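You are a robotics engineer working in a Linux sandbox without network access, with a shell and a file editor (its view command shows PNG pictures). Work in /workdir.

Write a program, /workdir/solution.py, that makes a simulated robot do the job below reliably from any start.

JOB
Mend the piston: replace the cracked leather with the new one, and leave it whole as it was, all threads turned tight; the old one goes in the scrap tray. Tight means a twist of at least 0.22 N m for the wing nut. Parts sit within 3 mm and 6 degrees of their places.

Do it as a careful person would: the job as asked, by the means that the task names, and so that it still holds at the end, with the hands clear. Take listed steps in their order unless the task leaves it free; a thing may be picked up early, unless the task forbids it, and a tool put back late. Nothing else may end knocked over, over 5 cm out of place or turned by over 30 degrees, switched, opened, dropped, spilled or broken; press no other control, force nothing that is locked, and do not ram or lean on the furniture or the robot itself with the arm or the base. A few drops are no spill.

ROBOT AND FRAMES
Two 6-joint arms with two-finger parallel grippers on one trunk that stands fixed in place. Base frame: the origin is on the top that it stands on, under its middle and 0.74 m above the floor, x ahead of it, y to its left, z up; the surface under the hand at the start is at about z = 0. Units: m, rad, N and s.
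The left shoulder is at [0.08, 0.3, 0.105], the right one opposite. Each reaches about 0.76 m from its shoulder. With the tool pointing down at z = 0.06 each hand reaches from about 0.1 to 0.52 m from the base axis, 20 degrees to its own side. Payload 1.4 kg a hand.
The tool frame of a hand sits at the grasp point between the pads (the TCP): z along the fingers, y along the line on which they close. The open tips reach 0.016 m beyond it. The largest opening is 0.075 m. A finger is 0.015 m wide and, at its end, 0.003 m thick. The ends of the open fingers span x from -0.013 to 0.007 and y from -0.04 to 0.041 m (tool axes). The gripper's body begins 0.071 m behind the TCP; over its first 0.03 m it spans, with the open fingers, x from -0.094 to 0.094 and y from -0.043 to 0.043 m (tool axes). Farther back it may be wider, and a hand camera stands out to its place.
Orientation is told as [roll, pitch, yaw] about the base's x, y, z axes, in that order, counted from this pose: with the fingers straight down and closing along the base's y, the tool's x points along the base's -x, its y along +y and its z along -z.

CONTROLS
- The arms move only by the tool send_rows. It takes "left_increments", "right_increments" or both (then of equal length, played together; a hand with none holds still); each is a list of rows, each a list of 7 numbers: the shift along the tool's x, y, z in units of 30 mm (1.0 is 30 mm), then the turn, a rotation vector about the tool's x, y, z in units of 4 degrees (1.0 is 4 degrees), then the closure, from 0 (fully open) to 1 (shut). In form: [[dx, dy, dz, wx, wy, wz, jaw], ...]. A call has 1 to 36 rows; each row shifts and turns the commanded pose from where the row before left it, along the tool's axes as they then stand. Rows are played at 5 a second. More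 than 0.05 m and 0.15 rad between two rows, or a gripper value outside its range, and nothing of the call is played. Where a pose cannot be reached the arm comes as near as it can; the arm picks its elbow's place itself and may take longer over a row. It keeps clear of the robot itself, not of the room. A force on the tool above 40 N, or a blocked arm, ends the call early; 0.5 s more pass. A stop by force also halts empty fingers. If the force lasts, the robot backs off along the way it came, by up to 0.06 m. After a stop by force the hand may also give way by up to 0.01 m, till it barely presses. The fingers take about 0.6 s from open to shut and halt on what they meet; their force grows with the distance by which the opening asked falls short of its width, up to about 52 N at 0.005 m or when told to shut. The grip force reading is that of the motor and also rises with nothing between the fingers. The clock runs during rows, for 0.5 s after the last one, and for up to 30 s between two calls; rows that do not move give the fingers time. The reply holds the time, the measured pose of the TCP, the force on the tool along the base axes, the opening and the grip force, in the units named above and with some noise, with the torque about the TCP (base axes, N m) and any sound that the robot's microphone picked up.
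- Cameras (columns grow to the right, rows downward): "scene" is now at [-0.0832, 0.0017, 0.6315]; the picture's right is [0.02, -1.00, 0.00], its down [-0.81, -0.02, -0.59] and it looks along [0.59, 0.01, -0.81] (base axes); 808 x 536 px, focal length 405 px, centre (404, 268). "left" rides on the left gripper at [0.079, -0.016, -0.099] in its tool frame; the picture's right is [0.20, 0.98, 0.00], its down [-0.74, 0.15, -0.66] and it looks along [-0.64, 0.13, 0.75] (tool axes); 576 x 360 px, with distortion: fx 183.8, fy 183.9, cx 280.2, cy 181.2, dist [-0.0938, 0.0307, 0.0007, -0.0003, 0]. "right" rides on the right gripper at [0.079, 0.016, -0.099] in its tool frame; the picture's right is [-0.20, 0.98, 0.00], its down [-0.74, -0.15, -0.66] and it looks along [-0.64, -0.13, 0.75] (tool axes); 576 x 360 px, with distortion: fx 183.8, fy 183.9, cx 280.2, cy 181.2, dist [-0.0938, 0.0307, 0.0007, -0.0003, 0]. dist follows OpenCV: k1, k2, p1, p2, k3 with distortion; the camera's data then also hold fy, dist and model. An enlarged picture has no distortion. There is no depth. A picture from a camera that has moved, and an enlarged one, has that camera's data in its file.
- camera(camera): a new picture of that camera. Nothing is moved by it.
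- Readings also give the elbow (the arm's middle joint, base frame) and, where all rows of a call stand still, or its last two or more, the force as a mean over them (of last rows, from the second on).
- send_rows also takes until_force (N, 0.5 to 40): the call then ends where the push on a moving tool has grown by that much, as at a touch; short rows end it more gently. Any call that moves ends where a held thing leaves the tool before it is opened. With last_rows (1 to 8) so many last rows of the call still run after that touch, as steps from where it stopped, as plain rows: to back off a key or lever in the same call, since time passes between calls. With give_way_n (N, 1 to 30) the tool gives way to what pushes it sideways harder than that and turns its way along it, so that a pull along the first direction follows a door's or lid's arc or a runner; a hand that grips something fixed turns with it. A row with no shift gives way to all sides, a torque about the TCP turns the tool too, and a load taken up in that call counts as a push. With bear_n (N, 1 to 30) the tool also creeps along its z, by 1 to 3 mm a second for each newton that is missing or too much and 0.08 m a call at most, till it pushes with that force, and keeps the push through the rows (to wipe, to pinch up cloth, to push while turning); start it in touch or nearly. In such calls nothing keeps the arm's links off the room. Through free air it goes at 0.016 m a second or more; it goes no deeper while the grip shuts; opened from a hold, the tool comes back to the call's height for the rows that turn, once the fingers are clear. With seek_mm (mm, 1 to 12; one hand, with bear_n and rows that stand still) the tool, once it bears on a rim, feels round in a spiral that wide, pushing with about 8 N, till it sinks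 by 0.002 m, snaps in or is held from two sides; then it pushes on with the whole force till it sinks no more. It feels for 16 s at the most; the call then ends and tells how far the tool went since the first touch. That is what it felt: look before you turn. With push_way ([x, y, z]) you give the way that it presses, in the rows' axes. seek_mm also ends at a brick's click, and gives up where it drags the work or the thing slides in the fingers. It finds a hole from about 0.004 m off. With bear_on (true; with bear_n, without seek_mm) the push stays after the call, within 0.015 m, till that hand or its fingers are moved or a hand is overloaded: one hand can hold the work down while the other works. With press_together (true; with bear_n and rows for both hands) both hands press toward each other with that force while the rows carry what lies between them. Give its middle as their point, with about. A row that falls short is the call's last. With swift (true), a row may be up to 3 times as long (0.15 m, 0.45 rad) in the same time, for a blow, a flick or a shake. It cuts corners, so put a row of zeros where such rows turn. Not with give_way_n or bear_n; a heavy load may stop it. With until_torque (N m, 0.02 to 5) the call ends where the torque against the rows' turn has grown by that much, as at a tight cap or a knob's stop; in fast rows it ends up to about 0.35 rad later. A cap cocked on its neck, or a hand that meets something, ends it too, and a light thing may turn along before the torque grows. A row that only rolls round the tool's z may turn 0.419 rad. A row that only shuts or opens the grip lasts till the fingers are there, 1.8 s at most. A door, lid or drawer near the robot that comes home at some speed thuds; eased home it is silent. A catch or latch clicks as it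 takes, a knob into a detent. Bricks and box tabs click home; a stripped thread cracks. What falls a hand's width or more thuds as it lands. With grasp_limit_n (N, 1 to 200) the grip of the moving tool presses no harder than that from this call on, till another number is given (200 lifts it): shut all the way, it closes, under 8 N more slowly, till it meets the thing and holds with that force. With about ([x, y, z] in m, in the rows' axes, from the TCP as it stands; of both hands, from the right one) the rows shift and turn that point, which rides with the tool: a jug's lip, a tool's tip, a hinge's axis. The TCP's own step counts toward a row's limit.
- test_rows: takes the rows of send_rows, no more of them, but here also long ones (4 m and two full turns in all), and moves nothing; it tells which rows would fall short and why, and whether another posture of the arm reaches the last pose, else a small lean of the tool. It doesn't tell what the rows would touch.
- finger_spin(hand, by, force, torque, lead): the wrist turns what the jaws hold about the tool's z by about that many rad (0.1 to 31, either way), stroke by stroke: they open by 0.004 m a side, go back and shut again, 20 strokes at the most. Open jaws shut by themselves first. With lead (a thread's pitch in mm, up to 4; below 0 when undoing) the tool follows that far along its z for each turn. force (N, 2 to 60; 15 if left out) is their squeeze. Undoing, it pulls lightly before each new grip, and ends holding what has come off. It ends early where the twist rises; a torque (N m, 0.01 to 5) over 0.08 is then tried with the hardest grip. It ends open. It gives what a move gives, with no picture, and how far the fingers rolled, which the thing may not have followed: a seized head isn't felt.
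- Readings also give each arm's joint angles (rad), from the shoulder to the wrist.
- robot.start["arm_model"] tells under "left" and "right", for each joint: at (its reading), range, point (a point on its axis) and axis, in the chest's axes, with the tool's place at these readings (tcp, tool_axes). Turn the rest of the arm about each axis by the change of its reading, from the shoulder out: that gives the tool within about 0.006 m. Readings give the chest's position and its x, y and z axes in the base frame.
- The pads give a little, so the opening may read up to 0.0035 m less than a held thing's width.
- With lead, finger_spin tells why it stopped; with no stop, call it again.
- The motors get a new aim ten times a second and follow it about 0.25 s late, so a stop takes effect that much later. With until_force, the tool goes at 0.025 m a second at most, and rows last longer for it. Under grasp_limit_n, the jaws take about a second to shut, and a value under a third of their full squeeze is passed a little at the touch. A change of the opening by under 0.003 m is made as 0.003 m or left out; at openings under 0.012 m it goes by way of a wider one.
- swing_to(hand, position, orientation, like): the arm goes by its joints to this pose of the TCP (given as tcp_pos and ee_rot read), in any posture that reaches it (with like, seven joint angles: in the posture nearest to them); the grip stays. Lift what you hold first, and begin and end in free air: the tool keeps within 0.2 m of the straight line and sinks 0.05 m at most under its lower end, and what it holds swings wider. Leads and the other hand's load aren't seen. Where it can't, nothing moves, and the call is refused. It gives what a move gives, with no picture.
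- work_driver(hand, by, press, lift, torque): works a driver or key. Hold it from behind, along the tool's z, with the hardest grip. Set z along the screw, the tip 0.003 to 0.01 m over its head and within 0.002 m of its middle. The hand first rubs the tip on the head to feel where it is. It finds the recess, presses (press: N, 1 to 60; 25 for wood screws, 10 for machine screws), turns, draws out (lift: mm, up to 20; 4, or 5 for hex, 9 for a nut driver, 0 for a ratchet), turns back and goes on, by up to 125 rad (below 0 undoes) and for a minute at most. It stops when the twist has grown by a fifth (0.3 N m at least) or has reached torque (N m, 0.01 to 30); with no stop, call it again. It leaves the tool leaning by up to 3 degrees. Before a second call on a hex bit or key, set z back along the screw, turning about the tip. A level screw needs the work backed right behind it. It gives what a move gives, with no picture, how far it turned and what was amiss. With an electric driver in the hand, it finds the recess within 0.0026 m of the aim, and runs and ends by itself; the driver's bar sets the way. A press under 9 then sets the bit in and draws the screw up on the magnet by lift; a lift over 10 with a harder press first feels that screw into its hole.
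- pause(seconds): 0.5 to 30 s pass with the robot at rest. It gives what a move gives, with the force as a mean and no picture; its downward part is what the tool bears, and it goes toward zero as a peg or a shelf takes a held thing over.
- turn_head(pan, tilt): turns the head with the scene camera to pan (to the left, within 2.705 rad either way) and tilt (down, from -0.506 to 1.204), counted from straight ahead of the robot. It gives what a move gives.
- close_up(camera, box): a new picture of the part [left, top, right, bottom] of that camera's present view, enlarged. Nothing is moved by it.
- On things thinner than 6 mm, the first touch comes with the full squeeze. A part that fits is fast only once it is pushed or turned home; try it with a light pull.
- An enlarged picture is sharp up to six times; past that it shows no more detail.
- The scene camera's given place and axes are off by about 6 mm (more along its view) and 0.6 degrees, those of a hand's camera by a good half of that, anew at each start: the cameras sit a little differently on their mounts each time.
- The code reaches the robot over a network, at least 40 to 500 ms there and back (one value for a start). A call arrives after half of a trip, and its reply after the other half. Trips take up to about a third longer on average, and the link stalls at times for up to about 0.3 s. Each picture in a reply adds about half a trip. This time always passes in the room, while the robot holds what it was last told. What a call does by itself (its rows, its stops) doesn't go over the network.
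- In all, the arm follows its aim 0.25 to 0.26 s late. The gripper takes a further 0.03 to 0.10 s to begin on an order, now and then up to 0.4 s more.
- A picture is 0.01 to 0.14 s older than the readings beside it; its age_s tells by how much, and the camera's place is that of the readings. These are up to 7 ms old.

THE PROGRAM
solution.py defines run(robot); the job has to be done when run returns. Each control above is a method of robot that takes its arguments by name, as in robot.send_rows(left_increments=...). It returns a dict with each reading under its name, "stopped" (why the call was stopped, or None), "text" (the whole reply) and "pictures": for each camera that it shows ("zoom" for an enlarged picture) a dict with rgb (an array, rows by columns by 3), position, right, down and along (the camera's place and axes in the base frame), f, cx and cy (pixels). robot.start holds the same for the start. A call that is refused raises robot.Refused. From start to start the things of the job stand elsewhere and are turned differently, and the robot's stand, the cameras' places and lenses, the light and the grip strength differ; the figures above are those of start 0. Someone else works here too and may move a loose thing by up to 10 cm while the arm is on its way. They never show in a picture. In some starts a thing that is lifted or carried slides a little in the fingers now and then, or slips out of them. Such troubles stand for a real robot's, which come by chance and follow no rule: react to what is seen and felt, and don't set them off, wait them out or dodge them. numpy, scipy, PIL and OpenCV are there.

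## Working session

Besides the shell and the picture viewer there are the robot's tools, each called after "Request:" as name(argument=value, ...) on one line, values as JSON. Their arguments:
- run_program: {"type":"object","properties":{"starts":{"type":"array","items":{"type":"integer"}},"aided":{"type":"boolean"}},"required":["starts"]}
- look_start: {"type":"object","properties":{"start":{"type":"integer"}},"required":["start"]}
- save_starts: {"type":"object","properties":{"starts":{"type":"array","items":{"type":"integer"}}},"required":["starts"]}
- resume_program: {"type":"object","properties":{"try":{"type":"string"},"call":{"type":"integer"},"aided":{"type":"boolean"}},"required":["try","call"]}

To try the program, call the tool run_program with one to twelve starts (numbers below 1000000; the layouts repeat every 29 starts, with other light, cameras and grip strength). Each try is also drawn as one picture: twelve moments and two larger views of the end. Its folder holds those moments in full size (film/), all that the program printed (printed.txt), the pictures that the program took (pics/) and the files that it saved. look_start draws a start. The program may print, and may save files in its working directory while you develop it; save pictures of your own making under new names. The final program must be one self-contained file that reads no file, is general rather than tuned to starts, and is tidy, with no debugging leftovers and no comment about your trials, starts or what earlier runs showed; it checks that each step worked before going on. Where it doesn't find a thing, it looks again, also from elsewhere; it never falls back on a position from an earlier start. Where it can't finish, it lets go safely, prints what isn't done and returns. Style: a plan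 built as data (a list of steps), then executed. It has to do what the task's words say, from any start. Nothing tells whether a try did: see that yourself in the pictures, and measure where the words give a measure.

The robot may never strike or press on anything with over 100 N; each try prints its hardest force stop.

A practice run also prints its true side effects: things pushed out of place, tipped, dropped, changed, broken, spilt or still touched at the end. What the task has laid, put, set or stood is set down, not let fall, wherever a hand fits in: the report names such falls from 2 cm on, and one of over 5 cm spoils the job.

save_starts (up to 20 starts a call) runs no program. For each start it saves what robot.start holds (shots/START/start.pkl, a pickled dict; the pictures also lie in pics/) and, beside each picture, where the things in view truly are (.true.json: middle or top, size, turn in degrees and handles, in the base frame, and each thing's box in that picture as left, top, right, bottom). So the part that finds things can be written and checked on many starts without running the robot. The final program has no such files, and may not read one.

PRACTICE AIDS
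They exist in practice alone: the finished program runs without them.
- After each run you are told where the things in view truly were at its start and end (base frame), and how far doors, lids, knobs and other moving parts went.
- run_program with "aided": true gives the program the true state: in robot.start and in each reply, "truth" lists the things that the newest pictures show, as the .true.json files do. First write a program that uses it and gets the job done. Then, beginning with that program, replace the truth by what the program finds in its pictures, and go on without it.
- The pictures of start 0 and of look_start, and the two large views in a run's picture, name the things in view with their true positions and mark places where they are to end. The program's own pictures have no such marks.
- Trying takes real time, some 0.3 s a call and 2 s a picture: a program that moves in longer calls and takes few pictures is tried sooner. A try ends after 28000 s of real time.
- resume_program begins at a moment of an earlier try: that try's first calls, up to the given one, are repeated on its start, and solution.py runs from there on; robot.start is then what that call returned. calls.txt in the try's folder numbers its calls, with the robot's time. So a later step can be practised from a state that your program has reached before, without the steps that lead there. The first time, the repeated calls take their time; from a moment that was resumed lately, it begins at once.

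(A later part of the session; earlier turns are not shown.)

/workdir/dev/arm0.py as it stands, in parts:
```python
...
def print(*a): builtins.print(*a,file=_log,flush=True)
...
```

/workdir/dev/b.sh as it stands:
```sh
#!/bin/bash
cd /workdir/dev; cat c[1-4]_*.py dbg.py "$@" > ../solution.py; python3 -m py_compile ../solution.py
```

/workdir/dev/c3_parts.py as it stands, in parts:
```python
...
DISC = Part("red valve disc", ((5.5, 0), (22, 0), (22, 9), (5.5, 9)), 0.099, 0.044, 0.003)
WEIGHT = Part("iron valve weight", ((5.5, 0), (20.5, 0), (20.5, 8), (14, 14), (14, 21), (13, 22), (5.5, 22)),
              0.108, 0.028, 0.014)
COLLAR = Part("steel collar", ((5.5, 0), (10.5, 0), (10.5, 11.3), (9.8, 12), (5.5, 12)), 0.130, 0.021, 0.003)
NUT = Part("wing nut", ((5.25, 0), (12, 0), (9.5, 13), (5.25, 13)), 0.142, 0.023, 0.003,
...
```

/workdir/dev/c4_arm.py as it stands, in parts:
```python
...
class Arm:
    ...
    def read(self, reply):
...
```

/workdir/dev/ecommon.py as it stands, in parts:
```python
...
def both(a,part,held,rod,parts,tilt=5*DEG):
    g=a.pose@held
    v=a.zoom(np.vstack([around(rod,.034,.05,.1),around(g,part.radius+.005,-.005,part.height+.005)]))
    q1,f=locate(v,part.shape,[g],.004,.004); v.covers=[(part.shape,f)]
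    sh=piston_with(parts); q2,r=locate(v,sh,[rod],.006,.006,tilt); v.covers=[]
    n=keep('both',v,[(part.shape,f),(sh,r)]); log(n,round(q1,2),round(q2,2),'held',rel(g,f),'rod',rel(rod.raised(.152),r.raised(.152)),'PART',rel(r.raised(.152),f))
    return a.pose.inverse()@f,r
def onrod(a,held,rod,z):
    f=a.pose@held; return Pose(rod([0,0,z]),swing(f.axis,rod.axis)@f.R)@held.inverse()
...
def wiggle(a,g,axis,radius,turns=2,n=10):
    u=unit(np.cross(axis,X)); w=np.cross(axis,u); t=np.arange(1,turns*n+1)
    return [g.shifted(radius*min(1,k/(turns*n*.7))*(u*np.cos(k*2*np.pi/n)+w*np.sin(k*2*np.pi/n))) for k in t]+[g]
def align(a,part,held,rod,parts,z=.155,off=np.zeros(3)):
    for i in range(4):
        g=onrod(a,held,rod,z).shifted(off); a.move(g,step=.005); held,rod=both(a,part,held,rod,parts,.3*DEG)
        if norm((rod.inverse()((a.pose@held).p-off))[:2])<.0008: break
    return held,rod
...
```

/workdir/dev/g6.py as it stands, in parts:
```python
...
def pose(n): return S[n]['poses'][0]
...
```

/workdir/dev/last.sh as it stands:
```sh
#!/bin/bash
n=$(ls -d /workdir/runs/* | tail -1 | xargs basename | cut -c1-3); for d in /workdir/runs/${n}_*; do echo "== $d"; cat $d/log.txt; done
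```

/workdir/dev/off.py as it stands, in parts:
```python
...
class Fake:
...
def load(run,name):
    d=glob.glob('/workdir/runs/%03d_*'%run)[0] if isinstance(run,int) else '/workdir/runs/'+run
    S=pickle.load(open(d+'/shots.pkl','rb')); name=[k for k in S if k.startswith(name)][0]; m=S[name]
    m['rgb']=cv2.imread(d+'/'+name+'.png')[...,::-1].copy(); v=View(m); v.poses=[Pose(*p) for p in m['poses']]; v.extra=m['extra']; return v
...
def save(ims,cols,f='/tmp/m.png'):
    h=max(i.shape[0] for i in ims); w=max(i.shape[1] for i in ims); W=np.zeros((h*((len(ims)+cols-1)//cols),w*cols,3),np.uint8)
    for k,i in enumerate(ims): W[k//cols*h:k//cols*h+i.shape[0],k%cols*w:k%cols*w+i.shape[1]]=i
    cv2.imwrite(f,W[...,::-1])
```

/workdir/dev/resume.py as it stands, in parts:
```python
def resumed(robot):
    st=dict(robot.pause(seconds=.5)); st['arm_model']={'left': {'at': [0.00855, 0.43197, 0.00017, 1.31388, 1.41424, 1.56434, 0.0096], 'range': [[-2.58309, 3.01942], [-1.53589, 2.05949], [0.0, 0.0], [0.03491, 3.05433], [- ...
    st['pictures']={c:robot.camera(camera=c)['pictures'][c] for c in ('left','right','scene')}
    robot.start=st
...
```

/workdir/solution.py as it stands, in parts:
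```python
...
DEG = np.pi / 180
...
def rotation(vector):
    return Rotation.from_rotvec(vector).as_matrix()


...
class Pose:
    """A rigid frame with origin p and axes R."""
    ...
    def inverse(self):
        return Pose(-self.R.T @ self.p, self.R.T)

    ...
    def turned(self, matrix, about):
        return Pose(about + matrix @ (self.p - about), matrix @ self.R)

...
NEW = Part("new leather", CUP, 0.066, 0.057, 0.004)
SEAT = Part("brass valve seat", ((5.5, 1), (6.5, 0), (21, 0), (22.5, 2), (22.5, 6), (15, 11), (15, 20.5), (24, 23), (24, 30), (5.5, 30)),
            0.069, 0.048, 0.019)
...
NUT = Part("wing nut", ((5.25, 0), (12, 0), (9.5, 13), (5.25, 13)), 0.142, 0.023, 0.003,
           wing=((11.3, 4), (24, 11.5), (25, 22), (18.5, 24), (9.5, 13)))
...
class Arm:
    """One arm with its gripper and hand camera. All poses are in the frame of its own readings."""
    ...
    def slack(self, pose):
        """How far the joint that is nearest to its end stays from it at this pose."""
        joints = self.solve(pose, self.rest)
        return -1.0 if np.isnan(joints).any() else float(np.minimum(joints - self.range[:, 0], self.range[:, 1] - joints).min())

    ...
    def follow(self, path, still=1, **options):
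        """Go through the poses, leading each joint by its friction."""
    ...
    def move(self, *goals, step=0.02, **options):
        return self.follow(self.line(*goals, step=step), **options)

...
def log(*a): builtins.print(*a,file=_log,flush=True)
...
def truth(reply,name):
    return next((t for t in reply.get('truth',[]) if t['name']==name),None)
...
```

```bash
cd /workdir/dev; cat e9.py e12.py e13.py e14.py resume.py off.py mont.py; nproc; free -g
```

```text
def run(robot):
    resumed(robot)
    a=Arm(robot,'left'); a.mount_error=np.array([-.0035,-.0007,.0015]); a.closure=1; b=Arm(robot,'right'); a.load=3
    both=Shape([SEAT.profile,np.array(CUP)-[0,3]])
    held=Pose([.005,.0007,.0317],TOOL_DOWN@rotation(Y*19*DEG))
    f=look(a,both,a.pose@held,.005,'held'); held=a.pose.inverse()@f
    b.move(Pose([.3,-.3,.15],hand_axes(0,0))); calibrate(b); log(b.mount_error)
    C=np.array([.32,0,.19])
    def F(up): return np.array([X,np.cross(up,X),up]).T
    g=Pose(C,F(Y)@hand_axes(0,20*DEG)); g=g.shifted(C-(g@held).p)
    a.move(a.pose.shifted(Z*.015),g); show(a,'present',g); log(jerr(a,g),a.sag(a.joints)*1e3)
    f=look(a,both,a.pose@held,.005,'held'); held=a.pose.inverse()@f
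    def hb(f,z):
        R=swing(-Y,-f.axis)@F(-Y)@hand_axes(0,20*DEG); return Pose(f([0,0,z])-R@[.0015,0,.013],R)
    b.move(hb(f,-.1),hb(f,-.05)); show(b,'b near')
    fb=look(b,both,f,.03,'bview')
    b.move(hb(fb,-.012)); fb=look(b,both,fb,.006,'bview')
    b.move(hb(fb,.010),step=.005); show(b,'b at',hb(fb,.010)); fb=look(b,both,fb,.004,'bview'); log(rel(hb(fb,.010),b.pose))
    b.grip(.053); show(b,'b grip'); look(b,both,fb,.004,'bview')
    g=b.pose
    for d in (.005,.012,.04):
        b.move(g.shifted(-fb.axis*d),step=.002)
        a.read(b.reply); show(b,'pull'); show(a,'   a')
        l=look(b,OLD.shape,fb.raised(-.003-d),.006,'leather',hi=.02)
    hl=b.pose.inverse()@l; log(rel(b.pose,l))
    f=look(a,SEAT.shape,a.pose@held,.005,'held'); held=a.pose.inverse()@f
    tr(robot,SEAT,OLD)
    T=np.array([.37,-.1,.004]); g=Pose(T+Z*.012,hand_axes(b.bearing(T),20*DEG))
    b.move(g.shifted(Z*.1),g.shifted(Z*.03)); look(b,OLD.shape,b.pose@hl,.006,'leather',hi=.02)
    b.move(g.shifted(-Z*.02),step=.003,until_force=3); show(b,'touch'); look(b,OLD.shape,b.pose@hl,.006,'leather',hi=.02)
    b.grip(.075); b.move(b.pose.shifted(Z*.08),Pose([.3,-.3,.15],hand_axes(0,0)))
    S=np.array([.35,.49,0]); g=Pose(S+Z*.031,hand_axes(a.bearing(S),20*DEG))
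    a.move(Pose([.32,.15,.23],a.pose.R),g.shifted(Z*.12),g.shifted(Z*.02)); show(a,'over',g.shifted(Z*.02)); log(jerr(a,g.shifted(Z*.02)),a.sag(a.joints)*1e3)
    f=look(a,SEAT.shape,a.pose@held,.005,'held'); a.load=0
    a.move(g.shifted(-Z*.03),step=.003,until_force=4); show(a,'touch'); a.grip(.075); a.move(a.pose.shifted(Z*.05))
    look(a,SEAT.shape,Pose(S),.02,'parked')
    a.move(Pose([.3,.3,.21],hand_axes(0,20*DEG)))
    tr(robot,SEAT,OLD,NEW)
def run(robot):
    resumed(robot)
    a=Arm(robot,'left'); a.mount_error=np.array([-.0035,-.0007,.0015])
    P=np.array([.29,.15,0]); az=a.bearing(P)
    sync(a,hand(Pose(P),.2,az)); rod0=look_rod(a,Pose(P),(),.02); parts=()
    for part,N,kw in ((NEW,[.374,.094,0],dict(az=40*DEG,tilt=35*DEG,y=.0265,tips=.007,gap=.024,force=40)),(SEAT,[.339,.496,0],dict(force=50)),(DISC,[.251,.462,0],dict(force=30))):
        N=np.array(N); kw.setdefault('az',a.bearing(N)); log('=====',part.name)
        held=pick(a,part,N,**kw); a.load=3 if part is SEAT else 0; rod=rod0
        g=hand(rod,.18+kw.get('tips',part.tips),az,kw.get('tilt',20*DEG),kw.get('y',0))
        a.move(hand(Pose(N),.19+part.tips,a.bearing(N),30*DEG),g); show(a,'hover',g); log(jerr(a,g))
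        held,rod=both(a,part,held,rod,parts)
        for z in (.157,.155):
            g=onrod(a,held,rod,z); a.move(g,step=.005); show(a,'near',g); log(jerr(a,g)); held,rod=both(a,part,held,rod,parts,.3*DEG)
        for i in range(3):
            a.play([a.command]*2,bear_n=5,seek_mm=4,push_way=[float(v) for v in a.command.R.T@-rod.axis]); show(a,'seek'); held,rod=both(a,part,held,rod,parts,1*DEG)
            z=rod.inverse()((a.pose@held).p)[2]
            if z<.144: break
        a.command=a.pose
        for z in np.linspace(z,part.seat,int((z-part.seat)/.03)+2)[1:]:
            g=onrod(a,held,rod,z); a.move(g,step=.005); show(a,'down',g); held,rod=both(a,part,held,rod,parts,1*DEG)
        a.load=0; a.grip(kw.get('gap',.075)); show(a,'open'); held,rod=both(a,part,held,rod,parts,1*DEG)
        a.move(a.pose.shifted(rod.axis*(.18-part.seat))); parts+=(part,); sync(a,hand(Pose(P),.2,az)); rod0=look_rod(a,rod0,parts,.01); tr(robot,part)
def run(robot):
    resumed(robot)
    a=Arm(robot,'left'); a.mount_error=np.array([-.0035,-.0007,.0015])
    P=np.array([.29,.15,0]); az=a.bearing(P); parts=(NEW,SEAT)
    sync(a,hand(Pose(P),.2,az)); rod0=look_rod(a,Pose(P),parts,.02)
    def where(part,N):
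        a.move(hand(Pose(N),.2,a.bearing(np.array(N))),hand(Pose(N),.1,a.bearing(np.array(N))))
        t=truth(robot.camera(camera='left'),part.name) or truth(robot.camera(camera='scene'),part.name); log(t); return np.array([*t['centre'][:2],t['foot_top_z'][0]])
    N=where(COLLAR,[.382,.39,0]); held=pick(a,COLLAR,N,a.bearing(N),tips=.004); S=np.array([.33,.3,0])
    a.move(hand(Pose(S),.06,0),hand(Pose(S),.025,0)); a.move(hand(Pose(S),-.02,0),step=.003,until_force=4); a.grip(.075); sync(a,hand(Pose(S),.1,0))
    for part,N in ((DISC,[.251,.462,0]),(WEIGHT,[.382,.39,0]),(COLLAR,S),(NUT,[.285,.382,0])):
        log('=====',part.name); N=where(part,N); h=a.bearing(N)
        if part is NUT:
            a.move(hand(Pose(N),.06,h)); f=look_part(a,NUT,Pose(N),.02,np.arange(0,180,10)*DEG); h+=wrap(np.arctan2(f.R[1,0],f.R[0,0])-h,np.pi)
        held=pick(a,part,N,h,force=40); a.load=1.3 if part is WEIGHT else 0; rod=rod0
        g=hand(rod,.175+part.tips,az+(50*DEG if part is NUT else 0))
        a.move(hand(Pose(N),.18+part.tips,a.bearing(N),30*DEG),g)
        held,rod=both(a,part,held,rod,parts)
        if part is NUT: break
        for off in ([.0015,0,0],[0,-.002,0],[0,0,0]):
            log('-- off',off); held,rod=thread(a,part,held,rod,parts,np.array(off))
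            if any(off): a.move(onrod(a,held,rod,.157),step=.004)
        z=rod.inverse()((a.pose@held).p)[2]
        for z in np.linspace(z,part.seat,int((z-part.seat)/.03)+2)[1:]:
            g=onrod(a,held,rod,z); a.move(g,step=.005); show(a,'down',g); held,rod=both(a,part,held,rod,parts,1*DEG)
        a.load=0; a.grip(.075); a.move(a.pose.shifted(rod.axis*(.18-part.seat))); parts+=(part,); sync(a,hand(Pose(P),.2,az)); rod0=look_rod(a,rod0,parts,.01); tr(robot,part)
    log('held',held.p.tolist(),held.R.tolist(),'rod',rod.p.tolist(),rod.R.tolist(),'cmd',a.command.p.tolist(),a.command.R.tolist())
def run(robot):
    a=Arm(robot,'left'); P=np.array(truth(robot.start,'wing nut')['centre'])*[1,1,0]
    a.move(Pose([.3,.36,.15],hand_axes(0,0))); calibrate(a)
    az=a.bearing(P); parts=(OLD,SEAT,DISC,WEIGHT,COLLAR)
    a.move(Pose([.3,.3,.21],hand_axes(0,15*DEG)),Pose(P+Z*.205,hand_axes(az,15*DEG)))
    rod=look_rod(a,Pose(P),parts+(NUT,),.025)
    def at(rod,roll,z=.152): return Pose(rod([0,0,z]),hand_axes(az+roll,0,rod.axis))
    nut=look_part(a,NUT,rod.raised(.142),yaws=np.arange(0,180,10)*DEG)
    roll=wrap(np.arctan2(nut.R[1,0],nut.R[0,0])-az,np.pi)
    a.move(at(rod,roll)); rod=look_rod(a,rod,parts+(NUT,)); a.move(at(rod,roll)); a.grip(0,grasp_limit_n=40)
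    def st(n,r):
        hy=np.arctan2(*(-a.pose.R[:2,0])[::-1]); log(n,'cmd %.1f hand %.1f'%(r/DEG,(hy-az)/DEG),'Tz %.2f'%(a.torque@rod.axis),'F',a.force,'gap %.1f'%(a.gap*1e3),a.reply['stopped'] or '',[l for l in a.reply['text'].split('\n') if 'sound' in l or 'heard' in l])
    def nutyaw(): 
        f=look_part(a,NUT,Pose(rod([0,0,.142]),a.pose.R@TOOL_DOWN),.004,np.arange(-40,41,10)*DEG); log('   nut yaw',(np.arctan2(f.R[1,0],f.R[0,0])-az)/DEG)
    nutyaw()
    for k in range(14):
        roll+=1.5*DEG; a.follow([at(rod,roll)],still=2); st('ccw',roll)
    roll+=25*DEG; a.move(at(rod,roll)); st('ccw',roll); nutyaw()
    for k in range(60):
        roll-=(5 if k<5 else 1.5)*DEG; a.follow([at(rod,roll)],still=2); st('cw',roll)
        if k%8==7: nutyaw()
        if abs(a.torque@rod.axis)>1.6: break
    nutyaw()

def resumed(robot):
    st=dict(robot.pause(seconds=.5)); st['arm_model']={'left': {'at': [0.00855, 0.43197, 0.00017, 1.31388, 1.41424, 1.56434, 0.0096], 'range': [[-2.58309, 3.01942], [-1.53589, 2.05949], [0.0, 0.0], [0.03491, 3.05433], [-1.53589, 1.53589], [0.03491, 3.10669], [-2.05949, 2.05949]], 'point': [[0.06, 0.3, -0.0409], [0.08, 0.2998, 0.0], [0.08, 0.2998, 0.0], [0.1905, 0.2989, 0.2398], [0.4422, 0.2967, 0.2562], [0.4803, 0.2964, 0.1815], [0.4402, 0.2965, 0.1469]], 'axis': [[0.0, 0.0, -1.0], [0.0085, 1.0, 0.0], [0.0, 0.0, 0.0], [0.0085, 1.0, 0.0], [0.0085, 1.0, 0.0], [0.9998, -0.0085, -0.0185], [0.0186, 0.0063, 0.9998]], 'slides': [False, False, False, False, False, False, False], 'tcp': [0.3938, 0.2957, 0.0167], 'tool_axes': [[-0.9998, -0.001, 0.0186], [-0.0011, 1.0, -0.0062], [-0.0186, -0.0063, -0.9998]]}, 'right': {'at': [0.00768, 0.44436, 0.0, 1.28491, 1.42855, 1.56382, 0.01414], 'range': [[-2.58309, 3.01942], [-1.53589, 2.05949], [0.0, 0.0], [0.03491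, 3.05433], [-1.53589, 1.53589], [0.03491, 3.10669], [-2.05949, 2.05949]], 'point': [[0.06, -0.3, -0.0409], [0.08, -0.2998, 0.0], [0.08, -0.2998, 0.0], [0.1935, -0.2989, 0.2384], [0.4449, -0.297, 0.259], [0.4832, -0.2967, 0.1844], [0.4431, -0.2968, 0.1497]], 'axis': [[0.0, 0.0, 1.0], [-0.0077, 1.0, 0.0], [0.0, 0.0, 0.0], [-0.0077, 1.0, 0.0], [-0.0077, 1.0, 0.0], [-0.9998, -0.0077, 0.0162], [-0.0163, 0.0069, -0.9998]], 'slides': [False, False, False, False, False, False, False], 'tcp': [0.397, -0.2956, 0.0195], 'tool_axes': [[-0.9998, 0.0064, 0.0163], [0.0065, 1.0, 0.0068], [-0.0163, 0.0069, -0.9998]]}}
    st['pictures']={c:robot.camera(camera=c)['pictures'][c] for c in ('left','right','scene')}
    robot.start=st
def sync(a,pose):
    r=a.robot.swing_to(hand=a.side,position=[float(v) for v in pose.p],orientation=[float(v) for v in Rotation.from_matrix(pose.R@TOOL_DOWN).as_euler('xyz')])
    a.read(r); a.command=pose; show(a,'sync',pose)
import pickle,glob,os,sys,json
_d=os.getcwd(); os.chdir('/tmp')
exec(''.join(open(f).read() for f in sorted(glob.glob('/workdir/dev/c[1-9]_*.py'))))
os.chdir(_d); np.set_printoptions(precision=2,suppress=True,linewidth=200)
class Fake:
    def __init__(s,n): s.start=pickle.load(open(f'/workdir/shots/{n}/start.pkl','rb')); s.truth={t['name']:t for t in json.load(open(f'/workdir/shots/{n}/pics/000_scene.true.json'))['things']}
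def load(run,name):
    d=glob.glob('/workdir/runs/%03d_*'%run)[0] if isinstance(run,int) else '/workdir/runs/'+run
    S=pickle.load(open(d+'/shots.pkl','rb')); name=[k for k in S if k.startswith(name)][0]; m=S[name]
    m['rgb']=cv2.imread(d+'/'+name+'.png')[...,::-1].copy(); v=View(m); v.poses=[Pose(*p) for p in m['poses']]; v.extra=m['extra']; return v
def draw(v,fits,k=1):
    im=cv2.resize((255*(v.rgb/255.)**.7).astype(np.uint8),None,fx=k,fy=k,interpolation=cv2.INTER_CUBIC)
    for s,p in fits:
        for u in v.outline(s,p)[1]: im[int(round((u[1]+.5)*k-.5)),int(round((u[0]+.5)*k-.5))]=(0,255,0)
    return im
def save(ims,cols,f='/tmp/m.png'):
    h=max(i.shape[0] for i in ims); w=max(i.shape[1] for i in ims); W=np.zeros((h*((len(ims)+cols-1)//cols),w*cols,3),np.uint8)
    for k,i in enumerate(ims): W[k//cols*h:k//cols*h+i.shape[0],k%cols*w:k%cols*w+i.shape[1]]=i
    cv2.imwrite(f,W[...,::-1])
import sys,glob,os
from PIL import Image,ImageDraw
# usage: mont.py cols width dir names...
cols=int(sys.argv[1]); w=int(sys.argv[2]); d=sys.argv[3]
if d=='last': d=sorted(glob.glob('/workdir/runs/*'))[-1]
elif d.isdigit(): d=glob.glob('/workdir/runs/%03d_*'%int(d))[0]
fs=[]
for n in sys.argv[4:]: fs+=sorted(glob.glob(os.path.join(d,n if '.' in n else n+'.png')) or glob.glob(os.path.join(d,n+'.jpg')))
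h=w*2//3
W=Image.new('RGB',(cols*w,h*((len(fs)+cols-1)//cols)))
for i,f in enumerate(fs):
    m=Image.open(f).convert('RGB'); s=min(w/m.width,h/m.height); m=m.resize((int(m.width*s),int(m.height*s)),Image.LANCZOS)
    ImageDraw.Draw(m).text((2,2),os.path.basename(f)[:-4],fill=(255,255,0)); W.paste(m,(i%cols*w,i//cols*h))
W.save('/tmp/m.png')
2
               total        used        free      shared  buff/cache   available
Mem:               3           0           3           0           0           3
Swap:              0           0           0
```

View /workdir/start0/pics/000_scene.png

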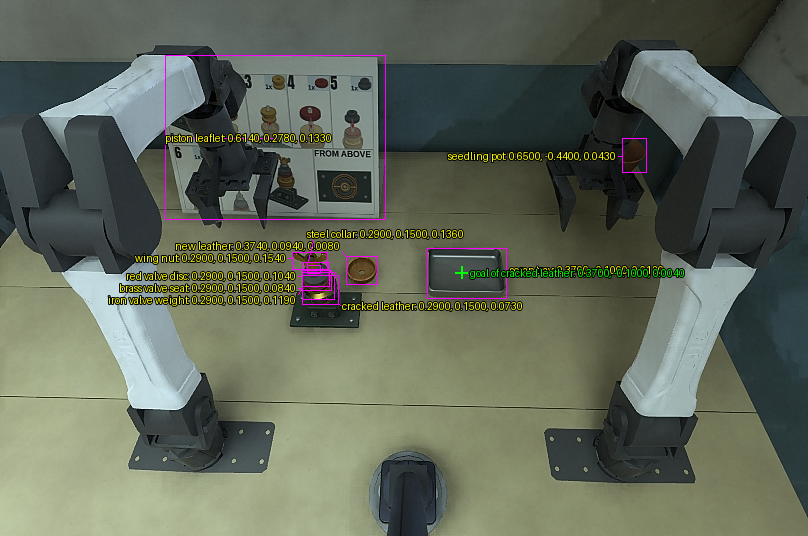

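```bash
cd /workdir; ls shots/0 shots/0/pics; cat shots/0/pics/*scene*.true.json; python3 - <<'E'
import pickle
s=pickle.load(open('shots/0/start.pkl','rb'))
print(s.keys()); print(s['text'][:3000]); print(s['arm_model']['left'])
E
```

```text
shots/0:
pics
start.pkl

shots/0/pics:
000_left.json
000_left.png
000_left.true.json
000_right.json
000_right.png
000_right.true.json
000_scene.json
000_scene.png
000_scene.true.json
{"time_s": 0.0, "things": [{"name": "new leather", "centre": [0.374, 0.094, 0.008], "size": [0.057, 0.057, 0.015], "yaw": -98.0, "tilt": 0, "foot_top_z": [0.0, 0.015], "box": [346, 256, 377, 284]}, {"name": "brass valve seat", "centre": [0.29, 0.15, 0.084], "size": [0.048, 0.048, 0.03], "yaw": -90.0, "tilt": 0, "foot_top_z": [0.069, 0.099], "box": [302, 272, 334, 299]}, {"name": "red valve disc", "centre": [0.29, 0.15, 0.104], "size": [0.044, 0.044, 0.009], "yaw": -90.0, "tilt": 0, "foot_top_z": [0.099, 0.108], "box": [302, 270, 331, 290]}, {"name": "iron valve weight", "centre": [0.29, 0.15, 0.119], "size": [0.041, 0.041, 0.022], "yaw": -90.0, "tilt": 0, "foot_top_z": [0.108, 0.13], "box": [302, 262, 329, 286]}, {"name": "steel collar", "centre": [0.29, 0.15, 0.136], "size": [0.021, 0.021, 0.012], "yaw": -90.0, "tilt": 0, "foot_top_z": [0.13, 0.142], "box": [307, 265, 320, 273]}, {"name": "wing nut", "centre": [0.29, 0.15, 0.154], "size": [0.05, 0.024, 0.024], "yaw": -90.0, "tilt": 0, "foot_top_z": [0.142, 0.166], "box": [292, 252, 327, 269]}, {"name": "cracked leather", "centre": [0.29, 0.15, 0.073], "size": [0.057, 0.057, 0.015], "yaw": -90.0, "tilt": 0, "foot_top_z": [0.066, 0.081], "box": [302, 275, 338, 304]}, {"name": "scrap", "top": [0.37, -0.1, 0.004], "size": [0.134, 0.094], "yaw": -90.0}, {"name": "piston leaflet", "centre": [0.614, 0.278,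 0.133], "size": [0.42, 0.193, 0.265], "yaw": -91.0, "tilt": 0, "foot_top_z": [0.0, 0.265], "box": [165, 55, 385, 219]}, {"name": "scrap tray", "centre": [0.37, -0.1, 0.012], "size": [0.14, 0.1, 0.024], "yaw": -90.0, "tilt": 0, "foot_top_z": [0.0, 0.024], "box": [427, 248, 506, 298]}, {"name": "seedling pot", "centre": [0.65, -0.44, 0.043], "size": [0.1, 0.1, 0.086], "yaw": 0.0, "tilt": 0, "foot_top_z": [0.0, 0.086], "box": [622, 138, 646, 172]}]}dict_keys(['stopped', 'text', 't', 'left_tcp_pos', 'left_ee_rot', 'left_contact_force', 'left_wrist_torque', 'left_finger_gap', 'left_gripper_force', 'left_joint angles', 'left_elbow', 'right_tcp_pos', 'right_ee_rot', 'right_contact_force', 'right_wrist_torque', 'right_finger_gap', 'right_gripper_force', 'right_joint angles', 'right_elbow', 'chest position', 'chest axes', 'head pan, tilt', 'pictures', 'arm_model'])
t: 0.0
left_tcp_pos: [0.3938, 0.2959, 0.1218]
left_ee_rot: [-0.007, 0.019, 0.002]
left_contact_force: [0.0, -0.2, 0.8]
left_wrist_torque: [-0.01, 0.0, 0.0]
left_finger_gap: 0.0749
left_gripper_force: 0.0
left_joint angles: [0.009, 0.433, 0.0, 1.314, 1.414, 1.564, 0.009]
left_elbow: [0.1912, 0.2991, 0.345]
right_tcp_pos: [0.3969, -0.2957, 0.1244]
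right_ee_rot: [0.007, 0.015, -0.007]
right_contact_force: [0.1, 0.3, 0.5]
right_wrist_torque: [-0.04, -0.03, 0.0]
right_finger_gap: 0.0749
right_gripper_force: 0.1
right_joint angles: [0.007, 0.445, 0.0, 1.285, 1.429, 1.564, 0.014]
right_elbow: [0.1931, -0.2989, 0.3432]
chest position: [0.0, 0.0002, 0.1051]
chest axes: [[1.0, 0.0, 0.0], [0.0, 1.0, 0.0], [0.0, 0.0, 1.0]]
head pan, tilt: [0.023, 0.937]
{'at': [0.00855, 0.43197, 0.00017, 1.31388, 1.41424, 1.56434, 0.0096], 'range': [[-2.58309, 3.01942], [-1.53589, 2.05949], [0.0, 0.0], [0.03491, 3.05433], [-1.53589, 1.53589], [0.03491, 3.10669], [-2.05949, 2.05949]], 'point': [[0.06, 0.3, -0.0409], [0.08, 0.2998, 0.0], [0.08, 0.2998, 0.0], [0.1905, 0.2989, 0.2398], [0.4422, 0.2967, 0.2562], [0.4803, 0.2964, 0.1815], [0.4402, 0.2965, 0.1469]], 'axis': [[0.0, 0.0, -1.0], [0.0085, 1.0, 0.0], [0.0, 0.0, 0.0], [0.0085, 1.0, 0.0], [0.0085, 1.0, 0.0], [0.9998, -0.0085, -0.0185], [0.0186, 0.0063, 0.9998]], 'slides': [False, False, False, False, False, False, False], 'tcp': [0.3938, 0.2957, 0.0167], 'tool_axes': [[-0.9998, -0.001, 0.0186], [-0.0011, 1.0, -0.0062], [-0.0186, -0.0063, -0.9998]]}
```

```bash
cd /workdir/dev; python3 - <<'E'
s=open('c3_parts.py').read()
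s=s.replace("((5.5, 0), (20.5, 0), (20.5, 8)","((5.5, 0), (18.5, 0), (20.5, 2), (20.5, 8)")
s=s.replace("((5.5, 0), (10.5, 0), (10.5, 11.3)","((5.5, 0), (9.8, 0), (10.5, 0.7), (10.5, 11.3)")
open('c3_parts.py','w').write(s)
E
tail -4 ../runs/020_start0/log.txt; tail -3 ../runs/020_start0/calls.txt | cut -c1-200
```

```text
066_wing_nut 0.76 d [ 2.02  0.76 -0.22] ax [ 0.02 -0.31] yaw 85.2 {'name': 'wing nut', 'centre': [0.283, 0.382, 0.041], 'size': [0.05, 0.024, 0.024], 'yaw': 86.0, 'tilt': 0, 'foot_top_z': [0.029, 0.053]}
d [ 1.67  1.86 15.29] ax [-19.53  -0.47]
067_both 0.85 0.57 held d [ 1.39 -1.65 -0.34] ax [-0.12 -0.23] rod d [-2.19 -0.99  1.12] ax [-0.2  -0.79] PART d [ 2.78  1.55 21.06] ax [ 0.59 -0.13]
held [0.0004588077970315019, 0.000237233522644556, 0.016107199029239586] [[-0.9407828657870126, 0.008824778024329008, -0.3388948549836615], [0.013793177784361179, 0.999829768817285, -0.01225486162235399], [0.33872901807814554, -0.016203600821896483, -0.9407444369392892]] rod [0.27800611018605187, 0.16100523893313998, 0.0017062092445226174] [[0.9986319813514487, 0.0011689935217899755, 0.052276182686054315], [0.00022428141720239424, 0.9996451100096055, -0.026638388309536676], [-0.052288770495447785, 0.026613671073900648, 0.9982773146736554]] cmd [0.2880271592017416, 0.15592365993786908, 0.19105387244269229] [[-0.9172544656833231, -0.2910192138227787, 0.2719412847839949], [-0.26728630779262474, 0.9559338176826567, 0.12144367368144986], [-0.29530031298761683, 0.038708570067001846, -0.9546200143265289]]
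537 1035.7 s close_up
538 1043.6 s send_rows
539 1043.9 s close_up
```

```bash
cd /workdir/dev; cat > e15.py <<'E'
def run(robot):
    resumed(robot)
    a=Arm(robot,'left'); a.mount_error=np.array([-.0035,-.0007,.0015]); a.closure=1
    held=Pose([0.0004588077970315019, 0.000237233522644556, 0.016107199029239586],[[-0.9407828657870126, 0.008824778024329008, -0.3388948549836615], [0.013793177784361179, 0.999829768817285, -0.01225486162235399], [0.33872901807814554, -0.016203600821896483, -0.9407444369392892]])
    rod=Pose([0.27800611018605187, 0.16100523893313998, 0.0017062092445226174],[[0.9986319813514487, 0.0011689935217899755, 0.052276182686054315], [0.00022428141720239424, 0.9996451100096055, -0.026638388309536676], [-0.052288770495447785, 0.026613671073900648, 0.9982773146736554]])
    a.command=Pose([0.2880271592017416, 0.15592365993786908, 0.19105387244269229],[[-0.9172544656833231, -0.2910192138227787, 0.2719412847839949], [-0.26728630779262474, 0.9559338176826567, 0.12144367368144986], [-0.29530031298761683, 0.038708570067001846, -0.9546200143265289]])
    parts=(NEW,SEAT)
    def st(n):
        t=truth(robot.camera(camera='left'),NUT.name); log(n,'F',a.force,'Tz %.2f'%(a.torque@rod.axis),'foot %.1f'%(rod.inverse()((a.pose@held).p)[2]*1e3),t and (t['centre'],t['yaw'],t['tilt'],t['foot_top_z']),a.reply['stopped'] or '',[l for l in a.reply['text'].split('\n') if 'sound' in l or 'heard' in l])
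    held,rod=align(a,NUT,held,rod,parts); st('aligned')
    for z in (.151,.147):
        g=onrod(a,held,rod,z); a.move(g,step=.002); st('push %g'%z)
    both(a,NUT,held,rod,parts,.5*DEG)
    for k in range(1,5):
        path=[g.turned(rotation(-rod.axis*t*DEG),rod.p) for t in np.arange(k*30-25,k*30+1,5)]
        log([round(a.slack(p),2) for p in path[-1:]]); a.follow(path); st('turn %d'%(k*30))
    held,rod=both(a,NUT,held,rod,parts,.5*DEG)
    a.move(onrod(a,held,rod,.160),step=.003); st('pull')
    held,rod=both(a,NUT,held,rod,parts,.5*DEG)
E
./b.sh resume.py ecommon.py e15.py; python3 - <<'E'
s=open('/workdir/solution.py').read()
print(len(s))
E
```

```text
32401
```

Request:
resume_program(try="020_start0", call=539, aided=true)

```text
start 0: the program ran to its end; ended at 1070 s after 26 calls; force stops 0; side effects: wj wing nut is still touched; picture: runs/022_start0/film.png
truly, at the start (base frame, m): new leather middle [0.374, 0.094, 0.008], turned -98.0 degrees; brass valve seat middle [0.29, 0.15, 0.084], turned -90.0 degrees; red valve disc middle [0.29, 0.15, 0.104], turned -90.0 degrees; iron valve weight middle [0.29, 0.15, 0.119], turned -90.0 degrees; steel collar middle [0.29, 0.15, 0.136], turned -90.0 degrees; wing nut middle [0.29, 0.15, 0.154], turned -90.0 degrees; cracked leather middle [0.29, 0.15, 0.073], turned -90.0 degrees; scrap top [0.37, -0.1, 0.004], turned -90.0 degrees; piston leaflet middle [0.614, 0.278, 0.133], turned -91.0 degrees; scrap tray middle [0.37, -0.1, 0.012], turned -90.0 degrees; seedling pot middle [0.65, -0.44, 0.043], turned 0.0 degrees
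truly, at the end (base frame, m): new leather middle [0.289, 0.15, 0.074], turned -163.0 degrees; brass valve seat middle [0.29, 0.15, 0.085], turned -92.0 degrees; red valve disc middle [0.323, 0.488, 0.005], turned -21.0 degrees; iron valve weight middle [0.29, 0.151, 0.111], turned -90.0 degrees; steel collar middle [0.29, 0.149, 0.128], turned -93.0 degrees; wing nut middle [0.289, 0.147, 0.17], turned -101.0 degrees; cracked leather middle [0.369, -0.099, 0.012], turned 89.0 degrees; scrap top [0.366, -0.094, 0.004], turned -90.0 degrees; scrap tray middle [0.366, -0.094, 0.012], turned -90.0 degrees; piston leaflet middle [0.614, 0.278, 0.133], turned -91.0 degrees; seedling pot middle [0.65, -0.44, 0.043], turned 0.0 degrees
```

```bash
cd /workdir/dev; ./last.sh | cut -c1-260; python3 mont.py 3 500 last 'o*.jpg'
```

```text
== /workdir/runs/022_start0
000_both 0.84 0.66 held d [ 0.17  0.21 -0.11] ax [-0.04  0.36] rod d [ 1.1  -0.66  0.34] ax [ 0.01 -0.01] PART d [-2.62  0.25  1.81] ax [0.37 0.18]
001_both 0.85 0.67 held d [-0.05  0.13  0.13] ax [-0.16 -0.45] rod d [-0.16  0.15  0.74] ax [ 0.02 -0.03] PART d [-0.41  0.64  1.43] ax [ 0.17 -0.71]
aligned F [-1.2  1.  -2.4] Tz -0.05 foot 153.4 ([0.288, 0.149, 0.168], 19.0, 1, [0.155, 0.18])  []
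push 0.151 F [ 1.1 -0.8  0.7] Tz 0.01 foot 151.5 ([0.287, 0.148, 0.166], 18.0, 0, [0.154, 0.178])  []
push 0.147 F [ 1.4 -0.4  3.3] Tz -0.01 foot 149.6 ([0.286, 0.149, 0.164], 19.0, 1, [0.152, 0.176])  []
002_both 0.87 0.66 held d [-0.25 -0.45  0.  ] ax [-0.2   0.09] rod d [ 0.6  -0.49 -0.42] ax [ 0.15 -0.24] PART d [-2.16  0.34 -2.02] ax [-0.38  0.18]
[0.31]
turn 30 F [ 0.8 -0.7  3.5] Tz 0.06 foot 149.2 ([0.286, 0.148, 0.164], -11.0, 0, [0.152, 0.176])  []
[0.32]
turn 60 F [-1.1  0.6 -0.5] Tz 0.05 foot 149.2 ([0.286, 0.148, 0.164], -41.0, 1, [0.152, 0.176])  []
[0.22]
turn 90 F [-1.   0.1 -0.6] Tz 0.07 foot 150.2 ([0.287, 0.148, 0.164], -71.0, 1, [0.151, 0.177])  []
[0.06]
turn 120 F [-3.1  1.5  0.9] Tz 0.01 foot 151.1 ([0.287, 0.149, 0.164], -101.0, 2, [0.151, 0.177])  []
003_both 0.9 0.66 held d [2.53 1.61 0.18] ax [ 0.18 -0.29] rod d [ 4.51 -4.61 -0.98] ax [0.46 0.27] PART d [-2.35  1.91  0.27] ax [-1.56 -0.3 ]
pull F [-1.5  0.4 -2.3] Tz 0.02 foot 158.4 ([0.289, 0.147, 0.17], -101.0, 2, [0.157, 0.183])  []
004_both 0.91 0.7 held d [-0.04  0.04  0.46] ax [-0.25  0.62] rod d [0.25 0.53 0.84] ax [0.23 0.33] PART d [-0.63 -0.86  5.96] ax [ 0.28 -0.62]
```

View /tmp/m.png

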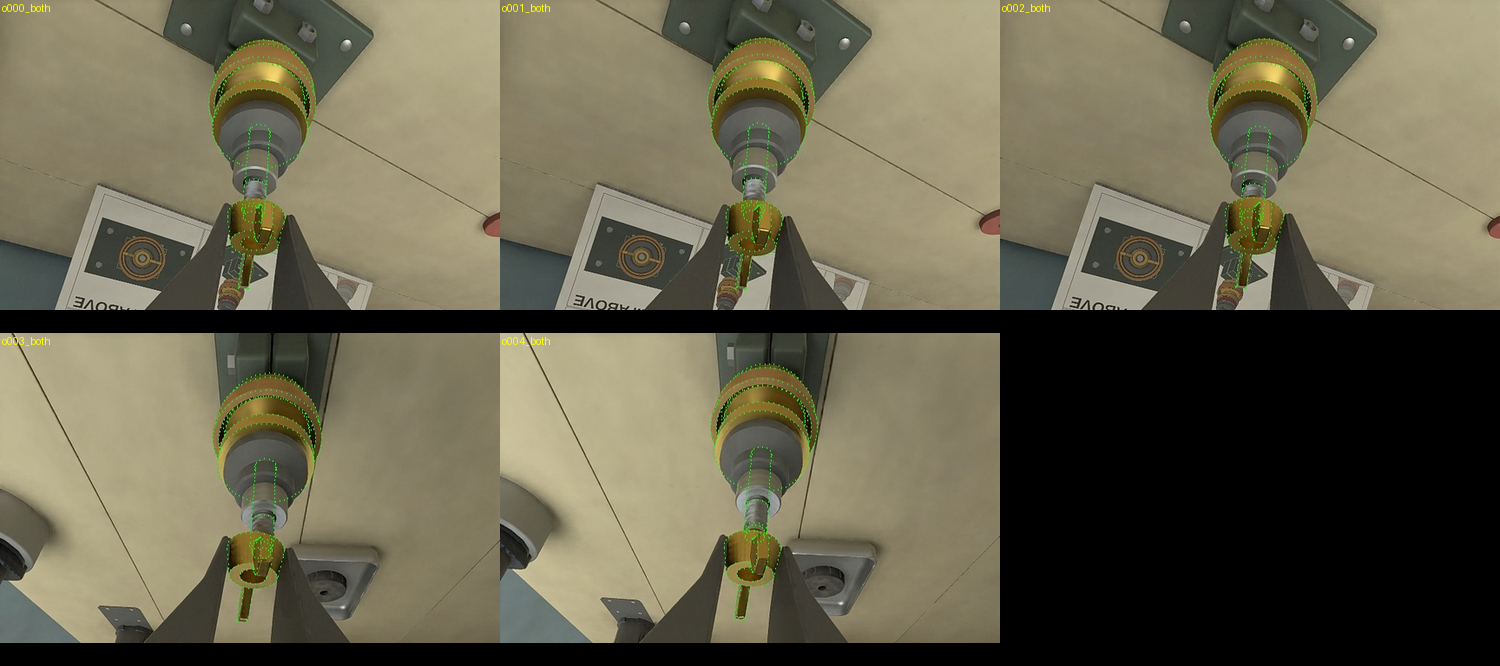

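```bash
cd /workdir/dev; python3 - <<'E'
s=open('e15.py').read()
s=s.replace("parts=(NEW,SEAT)","from dataclasses import replace; parts=(replace(NEW,seat=.0665),replace(SEAT,seat=.070),replace(WEIGHT,seat=.100),replace(COLLAR,seat=.122))\n    held,rod=both(a,NUT,held,rod,parts)")
s=s.replace("    both(a,NUT,held,rod,parts,.5*DEG)\n    for k","    both(a,NUT,held,rod,parts,.5*DEG)\n    for r in (.0015,.003): a.follow(wiggle(a,g,rod.axis,r)); st('wiggle')\n    both(a,NUT,held,rod,parts,.5*DEG)\n    for k")
open('e15.py','w').write(s)
E
./b.sh resume.py ecommon.py e15.py
```

```text
(no output)
```

Request:
resume_program(try="020_start0", call=539, aided=true)

```text
start 0: the program ran to its end; ended at 1085 s after 32 calls; force stops 0; side effects: wj wing nut is still touched; picture: runs/023_start0/film.png
truly, at the start (base frame, m): new leather middle [0.374, 0.094, 0.008], turned -98.0 degrees; brass valve seat middle [0.29, 0.15, 0.084], turned -90.0 degrees; red valve disc middle [0.29, 0.15, 0.104], turned -90.0 degrees; iron valve weight middle [0.29, 0.15, 0.119], turned -90.0 degrees; steel collar middle [0.29, 0.15, 0.136], turned -90.0 degrees; wing nut middle [0.29, 0.15, 0.154], turned -90.0 degrees; cracked leather middle [0.29, 0.15, 0.073], turned -90.0 degrees; scrap top [0.37, -0.1, 0.004], turned -90.0 degrees; piston leaflet middle [0.614, 0.278, 0.133], turned -91.0 degrees; scrap tray middle [0.37, -0.1, 0.012], turned -90.0 degrees; seedling pot middle [0.65, -0.44, 0.043], turned 0.0 degrees
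truly, at the end (base frame, m): new leather middle [0.289, 0.15, 0.074], turned -163.0 degrees; brass valve seat middle [0.29, 0.15, 0.085], turned -92.0 degrees; red valve disc middle [0.323, 0.488, 0.005], turned -21.0 degrees; iron valve weight middle [0.29, 0.151, 0.111], turned -90.0 degrees; steel collar middle [0.29, 0.149, 0.128], turned -93.0 degrees; wing nut middle [0.29, 0.15, 0.163], turned -97.0 degrees; cracked leather middle [0.369, -0.099, 0.012], turned 89.0 degrees; scrap top [0.366, -0.094, 0.004], turned -90.0 degrees; scrap tray middle [0.366, -0.094, 0.012], turned -90.0 degrees; piston leaflet middle [0.614, 0.278, 0.133], turned -91.0 degrees; seedling pot middle [0.65, -0.44, 0.043], turned 0.0 degrees
```

```bash
cd /workdir/dev; ./last.sh | cut -c1-260
```

```text
== /workdir/runs/023_start0
000_both 0.87 0.71 held d [0.24 0.09 0.14] ax [-0.21 -0.04] rod d [ 0.31 -0.19  0.14] ax [ 0.47 -0.06] PART d [ 2.39  1.61 21.19] ax [-0.02 -0.16]
001_both 0.85 0.69 held d [-0.36  0.19 -0.16] ax [ 0.34 -0.33] rod d [ 0.87 -0.67 -0.47] ax [ 0.04 -0.07] PART d [-2.89  0.72  2.54] ax [ 0.54 -0.25]
002_both 0.84 0.71 held d [ 0.18 -0.33 -0.23] ax [-0.16  0.39] rod d [ 0.95  0.69 -0.31] ax [ 0.04 -0.07] PART d [-0.54  0.32  3.03] ax [-0.35  0.09]
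aligned F [-0.3  0.6 -1.1] Tz 0.02 foot 155.0 ([0.288, 0.149, 0.168], 19.0, 0, [0.156, 0.18])  []
push 0.151 F [-0.1 -0.9  3.3] Tz 0.04 foot 151.3 ([0.287, 0.148, 0.164], 19.0, 0, [0.152, 0.176])  []
push 0.147 F [ 0.6 -1.   3.7] Tz 0.01 foot 151.1 ([0.287, 0.148, 0.164], 19.0, 0, [0.152, 0.176])  []
003_both 0.86 0.7 held d [-0.11  0.29  0.11] ax [-0.12 -0.06] rod d [ 0.3   0.05 -0.11] ax [ 0.03 -0.16] PART d [-1.45 -0.11 -0.67] ax [-0.64  0.51]
wiggle F [-2.1  0.2 -0.1] Tz -0.03 foot 151.2 ([0.289, 0.148, 0.164], 19.0, 1, [0.152, 0.177])  []
wiggle F [-1.1  2.2  0.5] Tz -0.02 foot 151.0 ([0.29, 0.15, 0.163], 20.0, 0, [0.151, 0.175])  []
004_both 0.88 0.69 held d [ 0.36  0.29 -0.52] ax [0.4  0.19] rod d [-0.17 -0.61 -0.11] ax [ 0.11 -0.18] PART d [ 0.87  1.21 -1.43] ax [-0.2   0.77]
[0.31]
turn 30 F [-0.2 -0.2  3.8] Tz 0.10 foot 150.4 ([0.29, 0.15, 0.163], -9.0, 0, [0.151, 0.175])  []
[0.32]
turn 60 F [-1.1  1.2  0.6] Tz 0.07 foot 150.6 ([0.29, 0.15, 0.163], -39.0, 0, [0.151, 0.175])  []
[0.22]
turn 90 F [-2.1  0.2  1.4] Tz 0.01 foot 151.8 ([0.29, 0.15, 0.163], -69.0, 0, [0.151, 0.175])  []
[0.06]
turn 120 F [-1.5  0.2  2.4] Tz 0.08 foot 152.7 ([0.29, 0.15, 0.163], -98.0, 0, [0.151, 0.175])  []
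005_both 0.87 0.67 held d [ 3.76  1.99 -1.02] ax [-2.06  0.1 ] rod d [ 3.71 -4.85  0.13] ax [0.44 0.44] PART d [ 0.04  1.52 -0.36] ax [-1.21  1.81]
pull F [-1.3  1.7 -4.1] Tz -0.09 foot 156.2 ([0.29, 0.15, 0.163], -97.0, 0, [0.151, 0.175])  []
006_both 0.87 0.67 held d [ 1.34 -0.08 -3.78] ax [-2.99 -0.96] rod d [-0.5  -0.36  0.68] ax [0.1  0.44] PART d [-0.3   1.3  -0.22] ax [-0.42  1.87]
```

```bash
cd /workdir/dev; cat > /tmp/a.py <<'E'
exec(open('/workdir/dev/off.py').read())
for n in range(29):
    t=Fake(n).truth
    f=lambda k:(t[k]['centre'][:2],t[k]['yaw']) if k in t else None
    print(n,*f('wing nut')[0],'L',f('new leather') and f('new leather')[0],'T',f('scrap tray'),'F',f('piston leaflet'),[k for k in t if k not in('new leather','brass valve seat','red valve disc','iron valve weight','steel collar','wing nut','cracked leather','scrap','piston leaflet','scrap tray','seedling pot')])
ims=[Fake(n).start['pictures']['scene']['rgb'] for n in (23,18,5,26)]
save(ims,2)
E
python3 /tmp/a.py
```

```text
0 0.29 0.15 L [0.374, 0.094] T ([0.37, -0.1], -90.0) F ([0.614, 0.278], -91.0) []
1 0.29 0.15 L [0.393, 0.1] T ([0.37, -0.1], -90.0) F ([0.56, 0.275], -89.0) []
2 0.29 0.15 L [0.162, 0.165] T ([0.37, -0.1], -90.0) F ([0.575, 0.19], -98.0) []
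3 0.29 0.15 L [0.155, 0.144] T ([0.293, -0.107], 172.0) F ([0.564, 0.289], -83.0) []
4 0.29 0.15 L [0.172, 0.151] T ([0.37, -0.1], -90.0) F ([0.571, 0.173], -96.0) []
5 0.29 -0.05 L [0.255, 0.073] T ([0.25, -0.314], -135.0) F ([0.559, -0.028], -84.0) []
6 0.29 0.15 L [0.141, 0.081] T ([0.283, -0.094], -90.0) F ([0.594, 0.235], -90.0) []
7 0.29 0.15 L [0.19, 0.122] T ([0.298, -0.054], -7.0) F ([0.539, 0.209], -89.0) []
8 0.29 0.15 L [0.165, 0.041] T ([0.37, -0.1], -90.0) F ([0.615, 0.194], -92.0) []
9 0.29 0.15 L [0.353, 0.078] T ([0.37, -0.1], -90.0) F ([0.57, 0.152], -91.0) []
10 0.29 0.15 L [0.195, -0.076] T ([0.37, -0.1], -90.0) F ([0.557, 0.168], -91.0) []
11 0.29 0.15 L [0.318, 0.02] T ([0.37, -0.1], -90.0) F ([0.593, 0.223], -85.0) []
12 0.29 0.15 L [0.148, 0.178] T ([0.37, -0.1], -90.0) F ([0.575, 0.16], -92.0) []
13 0.29 0.15 L [0.193, 0.135] T ([0.297, -0.08], 154.0) F ([0.572, 0.251], -85.0) []
14 0.29 0.15 L [0.132, 0.185] T ([0.228, -0.113], 69.0) F ([0.586, 0.305], -100.0) []
15 0.29 0.15 L [0.229, 0.024] T ([0.37, -0.1], -90.0) F ([0.495, 0.314], -73.0) []
16 0.29 0.15 L [0.167, 0.093] T ([0.283, -0.116], 62.0) F ([0.57, 0.251], -94.0) []
17 0.19 0.15 L [0.309, 0.077] T ([0.27, -0.1], -90.0) F ([0.509, 0.223], -87.0) []
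18 0.29 0.15 L [0.102, 0.046] T ([0.37, -0.1], -90.0) F ([0.497, 0.32], -100.0) []
19 0.29 0.15 L [0.218, 0.026] T ([0.37, -0.1], -90.0) F ([0.613, 0.268], -89.0) []
20 0.29 0.15 L [0.403, 0.113] T ([0.37, -0.1], -90.0) F ([0.575, 0.299], -96.0) []
21 0.29 0.15 L [0.337, 0.26] T ([0.37, -0.1], -90.0) F ([0.526, 0.266], -94.0) []
22 0.29 0.15 L [0.222, -0.007] T ([0.37, -0.1], -90.0) F ([0.571, 0.193], -91.0) []
23 0.29 0.15 L [0.145, -0.003] T ([0.37, -0.1], -90.0) F ([0.475, 0.319], -100.0) []
24 0.29 0.15 L [0.385, 0.075] T ([0.37, -0.1], -90.0) F ([0.586, 0.2], -85.0) []
25 0.29 0.15 L [0.232, 0.008] T ([0.37, -0.1], -90.0) F ([0.588, 0.242], -97.0) []
26 0.24 0.15 L [0.116, -0.086] T ([0.32, -0.1], -90.0) F ([0.533, 0.179], -83.0) []
27 0.29 0.15 L [0.225, 0.016] T ([0.37, -0.1], -90.0) F ([0.558, 0.296], -103.0) []
28 0.29 0.15 L [0.151, 0.089] T ([0.37, -0.1], -90.0) F ([0.526, 0.202], -89.0) []
```

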